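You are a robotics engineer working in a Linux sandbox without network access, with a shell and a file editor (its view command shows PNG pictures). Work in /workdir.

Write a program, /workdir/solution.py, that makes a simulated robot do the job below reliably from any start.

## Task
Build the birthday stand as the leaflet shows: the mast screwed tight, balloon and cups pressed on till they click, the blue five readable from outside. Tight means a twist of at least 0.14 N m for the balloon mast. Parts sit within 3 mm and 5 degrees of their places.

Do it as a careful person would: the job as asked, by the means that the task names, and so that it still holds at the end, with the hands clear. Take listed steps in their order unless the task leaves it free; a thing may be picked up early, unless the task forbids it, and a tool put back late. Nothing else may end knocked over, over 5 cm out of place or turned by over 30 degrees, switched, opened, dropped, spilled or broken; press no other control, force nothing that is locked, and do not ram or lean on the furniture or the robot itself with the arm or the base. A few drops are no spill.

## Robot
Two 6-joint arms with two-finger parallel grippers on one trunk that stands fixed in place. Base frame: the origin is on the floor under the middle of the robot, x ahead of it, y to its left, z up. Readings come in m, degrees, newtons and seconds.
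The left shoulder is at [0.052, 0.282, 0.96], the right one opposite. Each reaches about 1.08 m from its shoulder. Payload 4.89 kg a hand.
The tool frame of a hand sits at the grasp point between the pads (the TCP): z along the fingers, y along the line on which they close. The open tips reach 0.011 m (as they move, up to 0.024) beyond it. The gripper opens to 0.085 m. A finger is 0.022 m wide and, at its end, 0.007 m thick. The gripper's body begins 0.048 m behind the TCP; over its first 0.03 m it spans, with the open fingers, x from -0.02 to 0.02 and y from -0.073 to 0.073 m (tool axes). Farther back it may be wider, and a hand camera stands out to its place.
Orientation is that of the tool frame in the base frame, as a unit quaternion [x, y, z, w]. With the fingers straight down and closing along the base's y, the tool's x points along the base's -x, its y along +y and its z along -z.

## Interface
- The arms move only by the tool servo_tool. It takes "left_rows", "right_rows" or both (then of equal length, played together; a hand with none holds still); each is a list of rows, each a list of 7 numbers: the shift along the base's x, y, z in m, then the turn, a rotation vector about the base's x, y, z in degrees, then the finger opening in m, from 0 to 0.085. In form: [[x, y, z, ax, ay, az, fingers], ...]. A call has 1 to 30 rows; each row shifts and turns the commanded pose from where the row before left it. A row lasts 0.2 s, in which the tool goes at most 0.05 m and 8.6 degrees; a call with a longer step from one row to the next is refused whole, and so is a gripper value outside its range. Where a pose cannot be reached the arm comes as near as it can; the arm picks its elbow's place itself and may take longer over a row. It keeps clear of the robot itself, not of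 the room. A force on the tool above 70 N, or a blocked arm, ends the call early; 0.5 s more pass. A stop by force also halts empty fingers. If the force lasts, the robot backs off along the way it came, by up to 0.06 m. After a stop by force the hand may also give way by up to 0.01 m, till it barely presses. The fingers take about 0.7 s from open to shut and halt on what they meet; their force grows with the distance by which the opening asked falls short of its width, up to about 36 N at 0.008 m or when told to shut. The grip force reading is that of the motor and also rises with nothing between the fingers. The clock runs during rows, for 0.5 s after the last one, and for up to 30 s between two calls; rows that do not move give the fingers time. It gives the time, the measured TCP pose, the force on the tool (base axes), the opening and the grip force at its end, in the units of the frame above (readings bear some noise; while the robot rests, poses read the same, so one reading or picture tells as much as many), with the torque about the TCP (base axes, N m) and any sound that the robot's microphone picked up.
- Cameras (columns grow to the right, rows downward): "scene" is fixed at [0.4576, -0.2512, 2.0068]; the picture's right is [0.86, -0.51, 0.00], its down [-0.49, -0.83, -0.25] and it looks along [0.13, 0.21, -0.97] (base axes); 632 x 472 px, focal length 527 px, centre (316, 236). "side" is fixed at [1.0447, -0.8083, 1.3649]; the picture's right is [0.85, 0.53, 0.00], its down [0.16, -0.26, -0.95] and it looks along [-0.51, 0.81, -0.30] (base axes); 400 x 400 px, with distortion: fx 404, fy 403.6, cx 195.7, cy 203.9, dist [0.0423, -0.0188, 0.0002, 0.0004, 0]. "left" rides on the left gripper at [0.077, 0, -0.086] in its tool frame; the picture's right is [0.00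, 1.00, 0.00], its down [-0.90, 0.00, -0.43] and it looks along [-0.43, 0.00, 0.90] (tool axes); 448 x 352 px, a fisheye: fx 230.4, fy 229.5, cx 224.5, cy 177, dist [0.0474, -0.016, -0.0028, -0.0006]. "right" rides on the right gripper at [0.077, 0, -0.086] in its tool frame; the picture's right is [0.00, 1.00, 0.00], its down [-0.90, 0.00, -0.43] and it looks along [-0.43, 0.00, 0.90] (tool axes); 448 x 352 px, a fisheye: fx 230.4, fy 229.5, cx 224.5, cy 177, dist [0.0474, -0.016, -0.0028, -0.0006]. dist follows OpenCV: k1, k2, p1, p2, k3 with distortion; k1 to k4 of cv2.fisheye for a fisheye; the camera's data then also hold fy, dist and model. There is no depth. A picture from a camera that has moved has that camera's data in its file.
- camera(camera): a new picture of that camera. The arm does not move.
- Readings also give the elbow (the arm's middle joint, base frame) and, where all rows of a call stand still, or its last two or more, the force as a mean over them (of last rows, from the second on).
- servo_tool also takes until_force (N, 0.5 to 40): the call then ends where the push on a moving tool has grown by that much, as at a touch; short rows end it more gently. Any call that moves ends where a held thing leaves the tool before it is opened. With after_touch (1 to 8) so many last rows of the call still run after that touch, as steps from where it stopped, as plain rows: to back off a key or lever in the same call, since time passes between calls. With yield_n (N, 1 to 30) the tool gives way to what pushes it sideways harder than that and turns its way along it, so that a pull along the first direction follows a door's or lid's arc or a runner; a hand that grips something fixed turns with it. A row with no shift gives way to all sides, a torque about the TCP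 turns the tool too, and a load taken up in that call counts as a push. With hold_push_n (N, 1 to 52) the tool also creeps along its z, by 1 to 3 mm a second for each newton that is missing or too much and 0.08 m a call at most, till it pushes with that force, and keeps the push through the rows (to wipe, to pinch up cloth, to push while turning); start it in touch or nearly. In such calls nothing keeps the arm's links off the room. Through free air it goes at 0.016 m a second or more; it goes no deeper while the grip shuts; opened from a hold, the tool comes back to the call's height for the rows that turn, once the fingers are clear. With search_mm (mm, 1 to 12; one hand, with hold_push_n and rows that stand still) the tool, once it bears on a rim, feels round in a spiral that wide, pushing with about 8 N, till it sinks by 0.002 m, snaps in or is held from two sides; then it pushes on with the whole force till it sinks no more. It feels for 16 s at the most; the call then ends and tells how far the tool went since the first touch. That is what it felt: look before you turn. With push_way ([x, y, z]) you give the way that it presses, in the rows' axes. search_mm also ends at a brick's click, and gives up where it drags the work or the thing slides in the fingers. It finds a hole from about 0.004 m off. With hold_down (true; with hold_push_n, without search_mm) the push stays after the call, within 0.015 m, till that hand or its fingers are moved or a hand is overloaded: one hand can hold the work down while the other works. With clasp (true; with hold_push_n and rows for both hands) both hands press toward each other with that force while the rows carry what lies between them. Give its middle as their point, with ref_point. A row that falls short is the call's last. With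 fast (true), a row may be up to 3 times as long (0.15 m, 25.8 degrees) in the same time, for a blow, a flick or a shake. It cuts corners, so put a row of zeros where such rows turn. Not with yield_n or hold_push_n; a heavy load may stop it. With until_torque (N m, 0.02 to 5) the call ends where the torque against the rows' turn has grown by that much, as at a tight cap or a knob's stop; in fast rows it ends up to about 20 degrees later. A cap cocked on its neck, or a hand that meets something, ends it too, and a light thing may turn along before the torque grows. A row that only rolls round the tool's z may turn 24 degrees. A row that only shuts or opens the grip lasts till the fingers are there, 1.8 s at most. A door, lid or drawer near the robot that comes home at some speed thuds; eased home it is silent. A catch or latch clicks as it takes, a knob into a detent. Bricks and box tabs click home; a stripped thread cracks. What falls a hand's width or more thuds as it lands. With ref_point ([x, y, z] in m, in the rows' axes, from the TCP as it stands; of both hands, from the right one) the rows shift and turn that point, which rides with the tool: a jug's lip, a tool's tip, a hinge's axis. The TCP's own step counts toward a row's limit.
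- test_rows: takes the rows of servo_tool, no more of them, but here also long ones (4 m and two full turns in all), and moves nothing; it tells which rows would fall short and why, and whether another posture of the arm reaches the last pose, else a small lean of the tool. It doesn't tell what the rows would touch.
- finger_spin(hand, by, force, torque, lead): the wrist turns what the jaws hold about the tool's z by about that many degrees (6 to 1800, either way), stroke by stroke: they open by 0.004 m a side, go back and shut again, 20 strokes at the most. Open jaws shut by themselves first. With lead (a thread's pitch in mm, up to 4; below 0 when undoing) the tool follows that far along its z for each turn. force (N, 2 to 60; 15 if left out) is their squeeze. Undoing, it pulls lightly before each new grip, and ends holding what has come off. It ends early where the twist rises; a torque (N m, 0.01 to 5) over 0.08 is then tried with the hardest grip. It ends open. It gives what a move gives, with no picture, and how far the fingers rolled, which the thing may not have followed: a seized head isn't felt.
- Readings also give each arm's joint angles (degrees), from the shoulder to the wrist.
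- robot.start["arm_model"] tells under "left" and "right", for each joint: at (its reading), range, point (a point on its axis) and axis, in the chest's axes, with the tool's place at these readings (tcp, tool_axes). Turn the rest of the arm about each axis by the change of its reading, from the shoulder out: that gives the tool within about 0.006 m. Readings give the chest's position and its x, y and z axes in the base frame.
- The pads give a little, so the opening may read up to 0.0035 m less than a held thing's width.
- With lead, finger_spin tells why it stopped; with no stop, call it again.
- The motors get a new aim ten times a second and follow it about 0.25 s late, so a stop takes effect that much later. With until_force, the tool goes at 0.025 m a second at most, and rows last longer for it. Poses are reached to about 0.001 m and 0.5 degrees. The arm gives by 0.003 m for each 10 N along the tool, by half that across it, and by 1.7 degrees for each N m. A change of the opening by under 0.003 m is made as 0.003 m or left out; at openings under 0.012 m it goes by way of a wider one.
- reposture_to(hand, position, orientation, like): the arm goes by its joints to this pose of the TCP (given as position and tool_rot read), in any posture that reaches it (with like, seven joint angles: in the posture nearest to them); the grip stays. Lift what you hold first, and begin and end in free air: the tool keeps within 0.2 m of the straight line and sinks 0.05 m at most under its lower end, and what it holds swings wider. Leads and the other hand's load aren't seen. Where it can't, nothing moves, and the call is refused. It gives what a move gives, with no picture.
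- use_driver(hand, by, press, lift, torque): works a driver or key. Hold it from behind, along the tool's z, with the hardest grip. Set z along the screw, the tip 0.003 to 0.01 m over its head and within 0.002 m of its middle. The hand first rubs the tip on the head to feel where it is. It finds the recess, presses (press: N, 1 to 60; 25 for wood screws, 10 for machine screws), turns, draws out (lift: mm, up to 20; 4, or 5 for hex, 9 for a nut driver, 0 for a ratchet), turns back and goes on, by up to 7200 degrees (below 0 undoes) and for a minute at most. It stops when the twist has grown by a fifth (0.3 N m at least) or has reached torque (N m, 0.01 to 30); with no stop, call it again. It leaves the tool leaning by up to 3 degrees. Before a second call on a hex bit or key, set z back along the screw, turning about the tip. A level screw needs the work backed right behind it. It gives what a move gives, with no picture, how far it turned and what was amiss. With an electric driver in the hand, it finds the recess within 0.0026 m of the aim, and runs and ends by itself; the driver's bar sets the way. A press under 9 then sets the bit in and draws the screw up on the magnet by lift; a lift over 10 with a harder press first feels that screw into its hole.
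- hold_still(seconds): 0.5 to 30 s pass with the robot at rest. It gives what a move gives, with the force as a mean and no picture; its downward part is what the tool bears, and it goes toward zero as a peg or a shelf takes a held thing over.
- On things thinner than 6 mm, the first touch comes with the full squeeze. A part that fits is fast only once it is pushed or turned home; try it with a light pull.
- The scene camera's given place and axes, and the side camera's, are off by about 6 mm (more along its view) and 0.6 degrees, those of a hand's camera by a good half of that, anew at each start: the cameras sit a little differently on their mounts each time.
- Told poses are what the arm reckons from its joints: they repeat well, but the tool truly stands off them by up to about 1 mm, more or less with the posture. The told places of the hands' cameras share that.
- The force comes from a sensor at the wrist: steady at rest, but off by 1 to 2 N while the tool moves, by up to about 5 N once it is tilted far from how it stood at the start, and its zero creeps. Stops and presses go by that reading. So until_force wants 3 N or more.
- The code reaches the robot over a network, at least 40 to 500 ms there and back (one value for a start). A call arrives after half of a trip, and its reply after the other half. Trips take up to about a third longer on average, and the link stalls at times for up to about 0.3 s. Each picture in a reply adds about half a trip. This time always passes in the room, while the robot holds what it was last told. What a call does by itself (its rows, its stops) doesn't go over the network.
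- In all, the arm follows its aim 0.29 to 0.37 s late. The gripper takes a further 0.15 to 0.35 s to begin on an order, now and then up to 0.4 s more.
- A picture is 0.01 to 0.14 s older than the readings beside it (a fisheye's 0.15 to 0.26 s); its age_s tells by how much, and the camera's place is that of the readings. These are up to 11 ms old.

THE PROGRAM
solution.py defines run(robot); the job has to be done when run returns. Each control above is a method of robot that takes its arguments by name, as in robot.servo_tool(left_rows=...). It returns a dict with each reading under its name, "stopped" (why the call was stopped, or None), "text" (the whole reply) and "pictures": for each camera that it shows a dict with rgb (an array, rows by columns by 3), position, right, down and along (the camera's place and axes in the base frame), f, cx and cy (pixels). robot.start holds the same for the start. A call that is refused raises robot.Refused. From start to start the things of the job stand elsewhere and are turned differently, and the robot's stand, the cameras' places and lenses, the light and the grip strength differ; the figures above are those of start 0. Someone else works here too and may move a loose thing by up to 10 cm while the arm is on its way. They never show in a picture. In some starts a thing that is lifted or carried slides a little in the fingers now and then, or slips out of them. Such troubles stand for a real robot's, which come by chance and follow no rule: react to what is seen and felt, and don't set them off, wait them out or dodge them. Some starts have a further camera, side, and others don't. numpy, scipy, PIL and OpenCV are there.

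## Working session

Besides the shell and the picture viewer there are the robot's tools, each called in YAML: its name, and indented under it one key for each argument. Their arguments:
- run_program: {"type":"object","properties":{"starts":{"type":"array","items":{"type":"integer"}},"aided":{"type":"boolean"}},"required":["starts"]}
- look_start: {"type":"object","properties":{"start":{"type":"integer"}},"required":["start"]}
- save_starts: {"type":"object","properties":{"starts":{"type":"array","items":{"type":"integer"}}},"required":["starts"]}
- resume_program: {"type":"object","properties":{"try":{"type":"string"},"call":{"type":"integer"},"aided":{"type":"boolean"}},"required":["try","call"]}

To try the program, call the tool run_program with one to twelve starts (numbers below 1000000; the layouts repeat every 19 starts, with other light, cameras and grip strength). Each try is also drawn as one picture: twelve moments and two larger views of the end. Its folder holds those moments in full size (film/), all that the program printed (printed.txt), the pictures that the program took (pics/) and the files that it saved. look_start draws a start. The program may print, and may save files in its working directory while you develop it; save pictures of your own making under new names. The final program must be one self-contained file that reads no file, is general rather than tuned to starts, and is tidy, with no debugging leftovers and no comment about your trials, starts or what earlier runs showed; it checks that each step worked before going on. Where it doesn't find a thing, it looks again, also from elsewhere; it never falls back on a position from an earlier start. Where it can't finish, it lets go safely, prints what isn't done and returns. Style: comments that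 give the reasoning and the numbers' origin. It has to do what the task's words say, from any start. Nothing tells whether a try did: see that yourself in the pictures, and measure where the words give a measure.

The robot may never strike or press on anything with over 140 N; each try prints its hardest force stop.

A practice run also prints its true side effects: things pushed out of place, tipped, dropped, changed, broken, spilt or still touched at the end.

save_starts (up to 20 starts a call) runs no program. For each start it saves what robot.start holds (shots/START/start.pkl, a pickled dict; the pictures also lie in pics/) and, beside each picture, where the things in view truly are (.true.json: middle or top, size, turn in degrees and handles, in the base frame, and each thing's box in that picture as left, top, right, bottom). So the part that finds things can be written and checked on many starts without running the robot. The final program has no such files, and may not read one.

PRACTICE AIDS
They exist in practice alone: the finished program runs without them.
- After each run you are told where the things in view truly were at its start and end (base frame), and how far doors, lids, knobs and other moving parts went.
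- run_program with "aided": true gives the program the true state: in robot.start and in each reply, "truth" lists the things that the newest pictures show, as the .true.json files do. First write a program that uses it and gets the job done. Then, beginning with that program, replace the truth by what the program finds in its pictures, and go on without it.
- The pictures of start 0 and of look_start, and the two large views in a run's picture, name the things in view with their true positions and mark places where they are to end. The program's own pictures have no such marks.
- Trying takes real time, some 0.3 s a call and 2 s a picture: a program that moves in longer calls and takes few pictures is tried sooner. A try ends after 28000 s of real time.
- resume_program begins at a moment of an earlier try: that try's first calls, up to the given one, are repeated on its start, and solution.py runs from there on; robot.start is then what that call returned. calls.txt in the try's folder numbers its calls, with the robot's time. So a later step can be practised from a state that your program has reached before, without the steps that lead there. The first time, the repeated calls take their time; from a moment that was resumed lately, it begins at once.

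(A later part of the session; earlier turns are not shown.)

View /workdir/v/a.png

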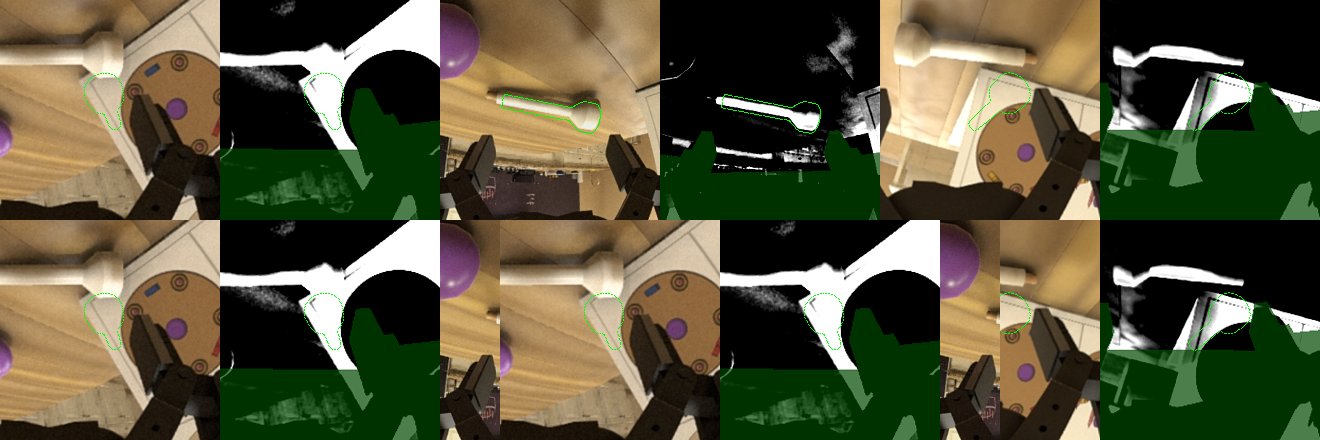

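```bash
cd /workdir && ls && wc -l src/*.py && cat build.sh && cat exp/dbg.py
```

```text
build.sh
data.py
dv.py
ed.py
exp
fake.py
last.sh
lib.py
mont.py
pics
replay.py
runs
shots
show.sh
solution.py
src
start0
v
   178 src/a_geometry.py
    90 src/b_robot_model.py
   213 src/c_kit.py
   131 src/d_view.py
   258 src/e_find.py
   176 src/f_table.py
   188 src/g_arms.py
   252 src/h_plan.py
   242 src/i_eyes.py
   321 src/j_build.py
  2049 total
#!/bin/bash
# usage: build.sh [extra files...]  -> solution.py
cd /workdir && cat src/[a-z]_*.py "$@" > solution.py


# ---- development harness (not part of the program) ----
import pickle as _pk, time as _tm, traceback as _tb
np.set_printoptions(precision=4, suppress=True, linewidth=160)
_LOG = []
_KINDS = {k.name: k for k in (MAST, BALLOON, CUP, CANDLE, STAR, HEART, FIVE)}
_NM = {'birthday stand': 'stand', 'birthday candle': 'candle', 'wooden five': 'five', 'wooden heart': 'heart', 'wooden star': 'star', 'candle cup': 'cup', 'balloon mast': 'mast', 'wooden balloon': 'balloon'}
class _Spy:
    def __init__(s, robot):
        s.r, s.start, s.Refused, s.n, s.truth, s.npic, s.t = robot, robot.start, robot.Refused, 0, [], 0, 0
    def __getattr__(s, name):
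        def f(**k):
            r = getattr(s.r, name)(**k); s.n += 1
            if name == 'camera':
                s.truth = r.get('truth', []); s.pic = r['pictures'][k['camera']]
            else:
                s.t = r['t']; h = k.get('hand') or ('left' if 'left_rows' in k else 'right')
                opts = {a: b for a, b in k.items() if not a.endswith('rows') and a != 'push_way'}
                if opts or r['stopped'] or r.get('heard'):
                    print(f'   #{s.n} t{r["t"]:.0f} {h[0]} {opts} p{np.array(r[h + "_position"])} F{r[h + "_force"]} w{r[h + "_gripper_width"]}', r.get('heard', ''), (r['stopped'] or '').split(': ', 1)[-1][:60], r.get('fingers rolled', ''))
            return r
        return f
def _P(p): return None if p is None else (p.kind.name, p.pose.copy(), p.score, p.sunk)
def _state(e):
    t = e.table
    return dict(level=t.level, stand=None if t.stand is None else t.stand.copy(), leaflet=_P(t.leaflet), racks={RACKS.index(k): v.pose for k, v in t.racks.items()},
                loose=[_P(p) for p in t.loose], mounted=[_P(p) for p in t.mounted], trim=dict(e.trim), reading={k: v for k, v in e.arms.reading.items() if k not in ('pictures', 'text', 'truth')},
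                load={h: _P(p) for h, p in e.arms.load.items()})
def _near(spy, part):
    c = [t for t in spy.truth if _NM.get(t['name']) == part.kind.name]
    if not c: return ''
    mid = carry(part.pose, (part.kind.skin.min(0) + part.kind.skin.max(0)) / 2 * [0, 0, 1])
    t = min(c, key=lambda t: length(np.array(t['centre']) - mid))
    return f"err {np.round((mid - t['centre']) * 1000, 1)} tilt {angle(z_axis(part.pose), UP):.1f}/{t.get('tilt', 0)} yaw {heading(part.pose[:3, 0]):.0f}/{t['yaw']}"
def _wrap(cls, name, after):
    old = getattr(cls, name)
    def new(self, *a, **k):
        e = self if cls is Eyes else self.eyes
        enc = lambda x: ('view', x.index) if isinstance(x, View) else ('part', _P(x)) if isinstance(x, Part) else [enc(y) for y in x] if isinstance(x, list) else None if isinstance(x, (dict, Kind, Option)) else x
        rec = dict(what=name, n=e.arms.robot.n, state=_state(e), args=[enc(x) for x in a]); _LOG.append(rec)
        r = old(self, *a, **k); rec['ok'] = True
        after(self, r, rec, e.arms.robot, *a); return r
    setattr(cls, name, new)
def _look(e, v, rec, spy, *a):
    v.index = len(_LOG) - 1; rec.update(pic=spy.pic, truth=spy.truth)
def _stand_err(e, spy):
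    t = [t for t in spy.truth if 'stand' in t['name']]
    return f"stand {np.round((origin(e.table.stand)[:2] - t[0]['centre'][:2]) * 1000, 1)} {heading(e.table.stand[:3, 0]) - t[0]['yaw']:.1f}" if t else ''
_wrap(Eyes, 'look', _look)
_wrap(Eyes, 'survey', lambda e, r, rec, spy, *a: print(f'#{spy.n} t{spy.t:.0f} survey', ' '.join(f'{p.kind.name[:3]}{p.score * 100:.0f}' for p in e.table.loose), len(e.table.racks), _stand_err(e, spy)))
_wrap(Eyes, 'calibrate', lambda e, r, rec, spy: print('calibrated', e.table.level, _stand_err(e, spy), {h: np.round(origin(t) * 1000, 1) for h, t in e.trim.items()}))
_wrap(Eyes, 'confirm', lambda e, r, rec, spy, *a: print(f' #{spy.n} confirm {r.kind.name} {r.score:.2f}', _near(spy, r)))
_wrap(Eyes, 'locate', lambda e, r, rec, spy, *a: print(f' #{spy.n} locate {r.score:.2f}', _near(spy, r)))
def _ml(e, r, rec, spy, hand, *a):
    p = Part(e.arms.load[hand].kind, e.arms.tool(hand) @ e.arms.load[hand].pose); d = inverse(rec['state']['load'][hand][1]) @ e.arms.load[hand].pose
    print(f' #{spy.n} in {hand} moved {np.round(origin(d) * 1000, 1)} {swing(d, STANDING):.1f}', _near(spy, p))
_wrap(Eyes, 'measure_load', _ml)
_wrap(Eyes, 'seen_home', lambda e, r, rec, spy, v, g: print(f' #{spy.n} seen_home {r}', _near(spy, Part(g.kind, e.table.stand @ g.pose)), _stand_err(e, spy)))
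_wrap(Builder, 'aim', lambda b, r, rec, spy, *a: print(f' #{spy.n} aimed tilt {tilt(r):.0f}', _stand_err(b.eyes, spy)))
_wrap(Eyes, 'seen_reversed', lambda e, r, rec, spy, h, g: print(f' #{spy.n} reversed {r}', _near(spy, Part(g.kind, e.table.stand @ g.pose))))
_wrap(Builder, 'press_on', lambda b, r, rec, spy, g: print(f' #{spy.n} PRESSED {g.kind.name} off {r * 1000:.1f}'))
_wrap(Builder, 'mount', lambda b, r, rec, spy, g: print(f'MOUNTED {g.kind.name} felt {b.felt_home}'))
_run = run
_print, _lines = print, []
def print(*a):
    s = ' '.join(map(str, a)).replace('the force on the tool changed by as much as was asked; the c', 'TOUCH').replace('it sank and bears again, or is held from two sides; the comm', 'SANK'); _lines.append(s)
def run(robot):
    t0 = _tm.time()
    try:
        _run(_Spy(robot))
    except Exception:
        _print(_tb.format_exc()[-700:])
    _pk.dump(_LOG, open('log.pkl', 'wb')); open('dbg.txt', 'w').write('\n'.join(_lines) + '\n')
    _print(sum(s.startswith('Trying') for s in _lines), 'retries;', _lines[-1][:150], '; real', round(_tm.time() - t0))
```

```bash
cd /workdir && cat src/j_build.py
```

```text
# ---------------------------------------------------------------------------------------------
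# Building
# ---------------------------------------------------------------------------------------------

TABLE_GUESS = 0.96                          # the arms' own mounting height, until the table is measured
TOUCH = 4                                   # N; the force reading wanders by 1 to 2 N while the tool moves
SEATING = 8                                 # N; slides a peg down a hole's chamfer without dragging the stand
# N: first in the grip, then under the fingertips. Cups click at 14 to 27 N, the balloon at about 7.
PRESSES = {CUP: (30, 42, 52), BALLOON: (13, 20, 30)}
STIFFNESS = 2500                            # N/m, of arm and servo together when pressing down
PROUD = 1.8 * MM                            # a part felt to stand no higher than this over its place is home
THREAD_LENGTH = 6 * MM                      # how far over its place the mast may rest on the start of its thread
THREAD_PITCH = 1.25                         # mm, the usual one for an 8 mm stud
# N m for each turn and a half; the mast is home after three and a half. All are over the 0.14 asked
# for, and the last allow for a weak grip: at full strength the pads slip at a little over 0.2.
TWISTS = (0.2, 0.2, 0.2, 0.18, 0.16)
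DOWNWARD = [0, 0, -1]
EMPTY = 4 * MM                              # shut fingers that read less hold nothing
ATTEMPTS = 12                               # for any one step
ATTEMPTS_PER_HOLD = 3                       # after these the part is put down and taken anew


class Builder:
    def __init__(self, robot):
        self.arms, self.table = Arms(robot), Table(TABLE_GUESS)
        self.eyes = Eyes(self.arms, self.table)
        self.undone = leaflet_steps()
        self.hand = None                    # the one that last set a part in its seat
        self.felt_home = False              # whether that part then clicked, went all the way in or came tight
        self.tries_with_hold = 0

    def wanted(self):
        return collections.Counter(goal.kind for goal in self.undone if goal not in self.table.mounted)

    def holder(self):
        return next((hand for hand in HANDS if self.arms.load[hand]), None)

    def persist(self, action, *arguments):
        self.table.shunned = []
        for _ in range(ATTEMPTS):
            try:
                return action(*arguments)
            except Setback as setback:
                print(f'Trying again: {setback}.')
                self.table.shunned += [self.arms.tool(hand) for hand in HANDS]
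                self.check_loads()
        raise Setback('too many attempts have failed')

    def check_loads(self):
        """Forgets a load that is no longer between the fingers."""
        for hand in HANDS:
            if self.arms.load[hand]:
                self.arms.rest(hand)
                if self.arms.width(hand) < EMPTY:
                    self.arms.load[hand] = None

    def get_bearings(self):
        self.eyes.survey(self.wanted())
        self.eyes.calibrate()

    # Taking a part

    def choose(self, goal):
        """The loose part that is best brought to a place next, and the way to take it."""
        table, kind = self.table, goal.kind
        self.eyes.survey(self.wanted(), kind)
        self.eyes.sweep(kind, self.wanted())
        if not table.of_kind(kind):
            raise Setback(f'no {kind.name} is to be seen')
        # A part that has landed on the stand is in the way of the others, so it goes first.
        parts = [part for part in table.of_kind(kind) if table.on_stand(part.middle)] or table.of_kind(kind)
        plans = [(part, plan_taking(table, part, goal)) for part in parts]
        return min(plans, key=lambda plan: min(plan[1].cost, 99) + 4 * (1 - plan[0].score))

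    def take(self, goal):
        arms, eyes, table, deed = self.arms, self.eyes, self.table, f'take the {goal.kind.name}'
        part, way = self.choose(goal)
        hand = way.hand if way.cost < np.inf else HANDS[int(part.middle[1] < 0)]
        eyes.park([OTHER[hand]])
        arms.set_fingers(hand, 0.085)
        # The first look is along the line on which the fingers will close, the second across it.
        for _ in range(2):
            line = None if way.tool is None else way.tool[:3, 1]
            first = eyes.look_across(hand, part.middle, line, part)
            part = eyes.confirm(first, part, self.wanted())
            way = self.feasible(plan_taking(table, part, goal, [hand]), deed)
            if line is not None and abs(dot(line, way.tool[:3, 1])) > 0.8:
                break
        arms.set_fingers(hand, way.opening)
        eyes.move(hand, backed(way.tool, BACK_OFF))
        part = eyes.locate([first, eyes.look(hand, part.middle)], part)
        way = self.feasible(way_to_take(table, part, hand, way.grip, way.tool), deed)
        self.grasp(way, part)
        table.loose.remove(part)
        table.emptied.append(part.middle)
        self.tries_with_hold = 0
        upright = part.pose[2, 2] > 0.9     # then it may stand in a hole, and comes out along its axis
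        if not arms.shift(hand, LIFT * (z_axis(part.pose) if upright else UP), 8 * MM):
            raise Setback(f'lifting the {part.kind.name} was stopped: {arms.reading["stopped"]}')
        return hand

    @staticmethod
    def feasible(way, deed):
        if way.cost == np.inf:
            raise Setback(f'no clear way to {deed}')
        return way

    def grasp(self, way, part):
        """Goes straight in, shuts, and checks by the width that the part is held as planned."""
        arms, hand = self.arms, way.hand
        arms.set_fingers(hand, way.opening)
        arms.line(hand, backed(way.tool, BACK_OFF - 10 * MM))
        arms.line(hand, way.tool, 5 * MM, until_force=TOUCH + 2)
        if length(origin(arms.tool(hand)) - origin(way.tool)) < 3 * MM:
            arms.set_fingers(hand, 0.0)
            if abs(arms.width(hand) - way.grip.width) < 3 * MM:
                arms.load[hand] = Part(part.kind, inverse(arms.tool(hand)) @ way.tool @ inverse(way.grip.tool))
                return
            arms.set_fingers(hand, way.opening)
        arms.line(hand, backed(way.tool, BACK_OFF))
        raise Setback(f'the grip on the {part.kind.name} missed')

    def let_go(self, hand):
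        """Opens a little and draws back along the fingers."""
        self.arms.load[hand] = None
        self.arms.set_fingers(hand, self.arms.width(hand) + RELEASE)
        self.arms.line(hand, backed(self.arms.tool(hand), BACK_OFF), 12 * MM)

    def put_down(self, hand):
        way = way_to_put_down(self.table, hand, self.arms.load[hand], self.arms.width(hand))
        if way.cost < np.inf:
            self.eyes.park([OTHER[hand]])
            self.eyes.move(hand, raised(way.tool, LIFT))
        self.arms.shift(hand, -0.3 * UP, 3 * MM, until_force=TOUCH)
        self.let_go(hand)

    def hand_over(self, giver, goal):
        arms, eyes = self.arms, self.eyes
        meeting = plan_hand_over(self.table, goal, giver, arms.load[giver], arms.width(giver))
        if meeting is None:
            self.put_down(giver)
            raise Setback(f'the {goal.kind.name} has to be taken anew')
        give, take = meeting
        before = give.tool @ arms.load[giver].pose
        eyes.move(giver, give.tool)
        arms.set_fingers(take.hand, take.opening)
        eyes.move(take.hand, backed(take.tool, BACK_OFF))
        eyes.measure_load(giver, [eyes.look(hand, origin(self.table.stand)) for hand in HANDS])
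        part = arms.load[giver].moved(arms.tool(giver))
        take.tool = part.pose @ inverse(before) @ take.tool
        self.grasp(take, part)
        self.let_go(giver)
        return take.hand

    # Setting it home

    def aim(self, hand, goal):
        """Hovers by the seat and measures the part against the stand; gives the tool's pose at home."""
        arms, eyes, table = self.arms, self.eyes, self.table
        way, refound = way_to_place(table, goal, hand, arms.load[hand].pose, arms.width(hand)), False
        for _ in range(4):
            before = self.feasible(way, f'place the {goal.kind.name}').tool
            eyes.park([OTHER[hand]])
            eyes.move(hand, hovering(before, goal.kind))
            trusted = eyes.sight_seat(hand, goal) or refound
            if not trusted:
                eyes.refind_stand(OTHER[hand])
                refound = True
            way = way_to_place(table, goal, hand, arms.load[hand].pose, arms.width(hand), before)
            if trusted and way.cost < np.inf and length(origin(way.tool - before)) < 12 * MM:
                return way.tool
        raise Setback(f'the {goal.kind.name} and its seat do not keep still')

    def push(self, hand, force, **options):
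        """Presses straight down with a force, then takes the push off again."""
        arms = self.arms
        arms.rest(hand, 4, hold_push_n=force, push_way=DOWNWARD, **options)
        for _ in range(5):
            excess = arms.force(hand)[2] - arms.unloaded
            if excess < 2.5:
                break
            arms.play(hand, [[0, 0, excess / STIFFNESS, 0, 0, 0]])

    def touch_down(self, hand, tool):
        """Comes straight down to a little below a pose; tells whether it met something on the way."""
        way = origin(tool - self.arms.tool(hand))[2] - 6 * MM
        return not self.arms.shift(hand, way * UP, 2 * MM, until_force=TOUCH)

    def insert(self, hand, goal, home):
        """Lowers the load into its seat, feeling for it if need be; tells whether it went home."""
        arms, kind, depth = self.arms, goal.kind, goal.kind.entry - goal.kind.seat
        # Until it is this far in, a part would topple if let go of or pressed hard. A cup meets the ribs
        # of its hole at 3.7 mm; the others go further under a light push.
        safe = depth - (2.5 if kind is CUP else 4) * MM

        def short():
            if arms.width(hand) < EMPTY:
                raise Setback(f'the {kind.name} has slipped out')
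            return origin(arms.tool(hand) - home)[2]

        arms.line(hand, raised(home, depth + HOVER / 2))
        arms.line(hand, raised(home, depth + 5 * MM), 8 * MM)
        arms.heard.clear()
        arms.unloaded = arms.force(hand)[2]                 # the reading's zero depends on how the tool is turned
        self.touch_down(hand, home)
        if short() > (THREAD_LENGTH if kind is MAST else PROUD):
            self.push(hand, SEATING)
        if short() > safe:
            self.push(hand, SEATING, search_mm=3.5)
            off = origin(home - arms.tool(hand)) * [1, 1, 0]
            if short() > safe:
                arms.shift(hand, HOVER * UP)
                raise Setback(f'the {kind.name} did not find its seat')
            if short() > depth / 2 and length(off) > 1.5 * MM:      # the search has overshot and cocked it
                arms.shift(hand, off - MM * unit(off), MM, until_force=TOUCH)
        if kind is MAST:
            return self.screw(hand, goal)
        if kind in PRESSES:
            if not arms.clicked():
                self.push(hand, PRESSES[kind][0])
            return arms.clicked()
        if short() > PROUD:
            self.touch_down(hand, home)
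        return short() < PROUD

    def screw(self, hand, goal):
        """Spins the mast down; tells whether the twist at the wrist then reached one of those asked for."""
        arms, grip = self.arms, MAST.grips[0]
        self.eyes.park([OTHER[hand]])
        if not arms.load[hand] or tilt(arms.tool(hand)) > 1.5:              # the hand has to be in line with it
            way = way_to_place(self.table.without(goal), goal, hand, inverse(grip.tool), grip.width, arms.tool(hand))
            arms.set_fingers(hand, grip.width + RELEASE)
            arms.line(hand, self.feasible(way, 'turn the mast').tool, 3 * MM, until_force=TOUCH + 2)
        for twist in TWISTS:
            reply = arms.call('finger_spin', hand=hand, by=540, force=15, torque=twist, lead=THREAD_PITCH)
            arms.order[hand] = arms.width(hand)
            if 'torque asked for' in (reply['stopped'] or ''):
                return True
        return False

    def place(self, goal):
        arms, table = self.arms, self.table
        self.tries_with_hold += 1
        if self.holder() and self.tries_with_hold > ATTEMPTS_PER_HOLD:
            self.put_down(self.holder())
        hand = self.holder() or self.take(goal)
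        if way_to_place(table, goal, hand, arms.load[hand].pose, arms.width(hand)).cost == np.inf:
            hand = self.hand_over(hand, goal)
        self.hand, self.felt_home = hand, self.insert(hand, goal, self.aim(hand, goal))
        table.mounted.append(goal)
        self.let_go(hand)

    # Making sure

    def press_on(self, goal):
        """Presses on a part with the shut fingertips; gives by how much it then is off its height."""
        arms, kind = self.arms, goal.kind
        ways = [way_to_press(self.table, goal, hand) for hand in (self.hand, OTHER[self.hand])]
        way = self.feasible(ways[int(ways[0].cost == np.inf)], f'press on the {kind.name}')
        hand = self.hand = way.hand
        self.eyes.park([OTHER[hand]])
        arms.set_fingers(hand, 0.0)
        self.eyes.move(hand, raised(way.tool, LIFT))
        arms.unloaded, off = arms.force(hand)[2], np.inf
        if self.touch_down(hand, way.tool):
            for force in PRESSES[kind][1:] if kind in PRESSES else [SEATING]:
                self.push(hand, force)
                off = abs(origin(arms.tool(hand) - way.tool)[2])
                if off < PROUD:
                    break
        arms.line(hand, raised(way.tool, BACK_OFF))
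        return off

    def secure(self, goal):
        """Checks a part that has been let go of by eye and, in any doubt, by pressing on it."""
        eyes, table, kind = self.eyes, self.table, goal.kind
        if not (eyes.inspect(self.hand, goal) and self.felt_home):
            off = self.press_on(goal)
            if kind is MAST and off < THREAD_LENGTH and (off > PROUD or not self.felt_home):
                self.felt_home = self.screw(self.hand, goal)
                self.let_go(self.hand)
                raise Setback('the mast was not yet tight')
            if off > PROUD:
                table.mounted.remove(goal)
                raise Setback(f'the {kind.name} is not home')
        eyes.park([OTHER[self.hand]])
        if kind is FIVE and eyes.seen_reversed(self.hand, goal):
            table.mounted.remove(goal)
            table.loose.append(Part(kind, table.stand @ goal.pose @ turn('z', 180)))
            raise Setback('the five faces inward')

    def mount(self, goal):
        if goal not in self.table.mounted:
            self.place(goal)
        self.secure(goal)

    def build(self):
        self.persist(self.get_bearings)
        while self.undone:
            self.persist(self.mount, self.undone[0])
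            del self.undone[0]

    def stand_clear(self):
        """Sets down whatever is still held and takes both hands away."""
        for hand in HANDS:
            if self.arms.load[hand]:
                self.persist(self.put_down, hand)
        self.persist(self.eyes.park)


def run(robot):
    builder = Builder(robot)
    for stage in (builder.build, builder.stand_clear):
        try:
            stage()
        except Setback as setback:
            print(f'Giving up: {setback}.')
    undone = ', '.join(goal.kind.name for goal in builder.undone)
    print(f'Not done: {undone}.' if undone else 'The birthday stand is built.')
```

```bash
cd /workdir && cat src/i_eyes.py
```

```text
# ---------------------------------------------------------------------------------------------
# Looking
# ---------------------------------------------------------------------------------------------

WORK_RADIUS = 0.55                          # parts are sought this far round the stand
CLOSE = 0.17                                # from this far a hand camera has about 1.4 pixels to the mm
FROM_ABOVE = looking_along(slanting(np.arange(0, 360, 30), 65))
# Roll and lean of the tool for calibrating: rolls show up a camera's sideways error, leans that along the tool.
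CALIBRATION_TURNS = ((-110, -20), (-40, 20), (30, -20), (100, 20))


class Eyes:
    """Takes pictures and keeps the table's record, with the corrections found for each camera's told pose."""

    def __init__(self, arms, table):
        self.arms, self.table = arms, table
        self.trim = dict.fromkeys(('scene', *HANDS), np.eye(4))

    def park(self, hands=HANDS):
        for hand in hands:
            self.arms.travel(hand, PARKED, self.table)

    def move(self, hand, tool):
        self.arms.travel(hand, joints_for(hand, tool)[0], self.table)

    def look(self, camera, middle):
        """A picture of the table round a point, with the robot's own arms marked as hiding it."""
        if camera in HANDS:
            self.arms.rest(camera)          # the arm is 0.37 s late and a picture up to 0.26 s old
        view = View(self.arms.robot.camera(camera=camera)['pictures'][camera], self.trim[camera])
        for hand in HANDS:
            if hand == camera:
                view.cover([b.at(self.arms.tool(hand)).skin(15 * MM) for b in gripper_blocks(self.arms.width(hand))[:-1]])
            else:
                view.cover([b.at(STANDING, 2 * MM if camera in HANDS else 10 * MM).corners() for b in self.arms.blocks(hand)])
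        view.read_colours(np.r_[middle[:2], self.table.level])
        return view

    def look_from(self, hand, point, distance, misfit=FROM_ABOVE, subject=None):
        shape = Shape(hand, [self.arms.width(hand)], self.arms.load[hand])
        table = self.table.beside(self.arms.blocks(OTHER[hand]))
        self.move(hand, viewpoint(table, shape, point, distance, misfit, subject))
        return self.look(hand, point)

    def look_across(self, hand, point, line, subject):
        """A close, slanting view of a point from either end of a level line, or from any side."""
        sides = np.arange(0, 360, 30) if line is None else heading(line) + np.array([0, 180])
        return self.look_from(hand, point, CLOSE, looking_along(slanting(sides, 48)), subject)

    def witness(self, hand, point, line, subject=None):
        """A low view of what the other hand is doing at a point, past the fingers that close along a line."""
        self.arms.set_fingers(hand, 0.085)
        sights = slanting(heading(line) + np.array([-30, 30, 150, 210]), 32)
        return self.look_from(hand, point, 0.24, looking_along(sights), subject)

    def align(self, view, near):
        """Shifts a view so that it has the stand where the record has it, as the two arms differ by a mm or two."""
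        stand, quality = self.table.fit_stand(view, self.table.stand, near)
        if quality > LEAST_FIT:
            view.pose = self.table.stand @ inverse(stand) @ view.pose

    def survey(self, wanted, sought=None):
        """Brings the record up to date from the scene camera, with both arms out of its way."""
        table = self.table
        self.park()
        # Before the stand is known, the search takes in all that both arms can reach.
        middle, half = (np.array([0.65, 0, 0]), 0.35) if table.stand is None else (origin(table.stand), 0.13)
        view = self.look('scene', middle)
        # The hand cameras place the stand better than this one, so it is only sought when it has moved.
        if table.stand is None or table.fit_stand(view, table.stand)[1] < LEAST_FIT:
            stand = table.find_stand(view, middle, half)
            if stand is not None:
                table.stand = stand
            elif table.stand is None:
                raise Setback('the stand is not to be seen')
        table.find_leaflet(view)
        if table.leaflet is None:
            raise Setback('the leaflet is not to be seen')
        table.note(table.spot(view, wanted, origin(table.stand), WORK_RADIUS, table.phantoms), wanted)
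        if len(table.of_kind(sought)) < wanted[sought]:     # it may have rolled away
            table.note(table.spot(view, [sought], origin(table.stand), 1.6 * WORK_RADIUS, table.phantoms), wanted)
        table.find_racks(view)

    def sweep(self, kind, wanted):
        """Goes over the table with the hand cameras until all parts of a kind are known."""
        for point in origin(self.table.stand) + np.r_[[[0, 0, 0]], circle(0.2, 6), circle(0.36, 10)]:
            hand = HANDS[int(point[1] < 0)]
            if len(self.table.of_kind(kind)) == wanted[kind]:
                return
            if self.table.leaflet.blocks()[0].distance(point) > 0.03 and point[0] > FRONT_OF_ROBOT:
                self.park([OTHER[hand]])
                with contextlib.suppress(Setback):          # a spot that cannot be viewed is left out
                    view = self.look_from(hand, point, 0.3)
                    self.table.note(self.table.spot(view, wanted, point, 0.17, self.table.phantoms), wanted)

    def calibrate(self):
        """Finds the stand's true place and the errors of the hand cameras' mounts from views all round it."""
        table, shots = self.table, []
        for hand in HANDS:
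            self.park([OTHER[hand]])
            outward = heading(origin(table.stand) - ARM_BASE[hand])
            for roll, lean in CALIBRATION_TURNS:
                like = turn('z', outward + roll) @ turn('y', lean) @ DOWN
                view = self.look_from(hand, origin(table.stand), 0.26, lambda tools, _: swing(tools, like) / 35)
                stand = table.find_stand(view, origin(table.stand), 0.06, np.arange(-24, 25, 8) * MM)
                if stand is not None:
                    sites = np.array([origin(hole.pose) for hole in HOLES])
                    pixels = view.project(carry(stand, sites))
                    shots.append((hand, view, sites[view.open_at(pixels)], pixels[view.open_at(pixels)]))
        if any(sum(shot[0] == hand for shot in shots) < 3 for hand in HANDS):
            raise Setback('the hand cameras lost sight of the stand')

        def placed(x):
            return dict(zip(HANDS, map(nudge, (x[:6], x[6:12])))), table.stand @ nudge([*x[12:15], 0, 0, x[15]])

        def misses(x):
            trims, stand = placed(x)
            errors = [view.project(carry(view.pose @ inverse(view.told @ trims[hand]) @ stand, sites)) - pixels
                      for hand, view, sites, pixels in shots]
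            return np.r_[np.concatenate(errors).ravel() / 0.4, x / sigmas]

        sigmas = np.array(([3.5 * MM] * 3 + [np.radians(0.4)] * 3) * 2 + [0.02] * 4)   # the mounts' stated scatter
        fit = least_squares(misses, np.zeros(16), x_scale=sigmas, loss='soft_l1')
        if np.percentile(np.abs(fit.fun), 90) > 3:
            raise Setback('the views of the stand disagree')
        trims, stand = placed(fit.x)
        self.trim.update(trims)
        table.set_level(origin(stand)[2] - STAND_HEIGHT)
        table.stand = stand
        # The scene camera is then shifted so that it has the stand in the same place.
        self.park()
        view = self.look('scene', origin(stand))
        from_afar = table.find_stand(view, origin(stand), 0.04)
        if from_afar is None:
            raise Setback('the stand has been moved')
        self.trim['scene'] = inverse(view.told) @ pose(origin(stand - from_afar)) @ view.pose

    def refind_stand(self, hand):
        """Seeks the stand from further off, as after someone has moved it; gives the view that shows it."""
        for distance in (0.24, 0.34):
            view = self.look_from(hand, origin(self.table.stand), distance)
            if self.arms.load[hand]:
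                view.cover(self.arms.load[hand].shape(self.arms.tool(hand)))
            stand = self.table.find_stand(view, origin(self.table.stand), 0.12)
            if stand is not None:
                self.table.stand = stand
                return view
        raise Setback('the stand is not where it was')

    def confirm(self, view, part, wanted):
        """Finds a part again in a close view, and gives it as seen there."""
        table = self.table
        table.loose.remove(part)
        found = table.spot(view, wanted, part.middle, 0.02 + part.kind.radius)
        if not any(new.kind is part.kind for new in found):     # where it is expected, a fainter sign will do
            found += table.spot(view, [part.kind], part.middle, part.kind.radius, least=0.8 * LEAST_SCORE)[:1]
        table.note(found, wanted)
        found = [new for new in found if new.kind is part.kind and new in table.loose]
        if not found:
            table.phantoms.append(part)
            raise Setback(f'the {part.kind.name} is not where it was seen')
        return min(found, key=lambda new: length(new.middle - part.middle))

    def locate(self, views, part):
        """A loose part's pose from two close views, in the first of which it has been found."""
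        table, kind = self.table, part.kind
        table.loose.remove(part)
        hiddens = [table.hidden(view, part.middle) for view in views]
        # It may lean, or rest on something else than was thought: the first view only fixes the
        # line of sight that it lies on, and the second says where along that line it is.
        sight = unit(part.middle - origin(views[0].pose))
        other = max((part.moved(pose(d * sight)) for d in np.arange(-30, 31, 2) * MM),
                    key=lambda guess: overlap(views[1], guess, hiddens[1]))
        fit = likelier(settle(views, part, hiddens, pose(part.middle), [2 * MM, 2 * MM, 0.5 * MM, 0.5, 0.5, 8]),
                       settle(views, other, hiddens, pose(other.middle), [2 * MM, 2 * MM, 2 * MM, 7, 7, 8]))
        if fit.score < LEAST_FIT:
            raise Setback(f'the two views of the {kind.name} disagree')
        table.loose.append(fit)
        return fit

    def measure_load(self, hand, views):
        """Finds how the load sits between the pads, which leave it free to slide and pivot along them."""
        load, tool = self.arms.load[hand], self.arms.tool(hand)
        part = load.moved(tool)
        hiddens = [self.table.hidden(view, part.middle) for view in views]
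        about = tool @ pose((0, 0, fingertip(self.arms.width(hand)) - 6 * MM))
        wobble = 2 if load.kind is BALLOON else 0.3         # flat pads square up all but a ball
        fit = likelier(settle(views, part, hiddens, about, [1.2 * MM, 0.3 * MM, 1.2 * MM, wobble, 1.5, wobble], 6),
                       settle(views, part, hiddens, about, [4 * MM, 0.3 * MM, 4 * MM, wobble, 6, wobble], 20))
        if fit.score > LEAST_FIT:
            self.arms.load[hand] = fit.moved(inverse(tool))

    def sight_seat(self, hand, goal):
        """Measures the stand and a part that hovers over its seat; tells whether the stand is where it was.

        The hand's own camera sees both along nearly one line, so that its errors cancel, but it cannot
        tell how far along that line the part has slid. The other hand's camera looks on from the side.
        """
        table, tool = self.table, self.arms.tool(hand)
        part, seat = self.arms.load[hand].moved(tool), origin(table.stand @ goal.pose)
        side = self.witness(OTHER[hand], carry(part.pose, 15 * MM * UP), tool[:3, 1])
        own = self.look(hand, origin(table.stand))
        table.loose.append(part)            # for the moment, as something that hides the stand
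        in_place = table.track_stand(own, seat)
        if in_place:
            self.align(side, seat)
        table.loose.remove(part)
        self.measure_load(hand, [own, side])
        return in_place

    def seen_home(self, views, goal):
        """Whether pictures show a part at its place rather than higher up, askew or not at all."""
        home = goal.moved(self.table.stand)
        hiddens = [self.table.without(goal).hidden(view, home.middle) for view in views]
        fit = likelier(settle(views, home, hiddens, home.pose, [0.6 * MM, 0.6 * MM, 0.6 * MM, 1, 1, 1], 4),
                       settle(views, home, hiddens, home.pose, [0.6 * MM, 0.6 * MM, 5 * MM, 3, 3, 2], 14))
        return (fit.score > LEAST_FIT and length(fit.middle - home.middle) < 3 * MM
                and angle(z_axis(fit.pose), UP) < 5)

    def inspect(self, hand, goal):
        """Looks at a part that a hand has just let go of, with both hands' cameras; tells whether it is home."""
        table = self.table
        own = self.look(hand, origin(table.stand))
        if not table.track_stand(own, origin(table.stand @ goal.pose)):
            own = self.refind_stand(hand)
        middle = goal.moved(table.stand).middle
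        side = self.witness(OTHER[hand], middle, self.arms.tool(hand)[:3, 1], goal)
        self.align(side, middle)
        return self.seen_home([own, side], goal)

    def seen_reversed(self, hand, goal):
        """Whether a mounted figure, seen face on, plainly shows its back to the outside."""
        table = self.table
        home = table.stand @ goal.pose
        view = self.look_across(hand, carry(home, goal.kind.middle), home[:3, 1], goal)
        table.track_stand(view, origin(home))
        hiddens = [table.without(goal).hidden(view, origin(home))]
        fits = [settle([view], Part(goal.kind, p), hiddens, p, [MM, MM, MM, 1, 1, 2], 6)
                for p in table.stand @ goal.pose @ turn('z', [0, 180])]
        return likelier(*fits) is fits[1]
```

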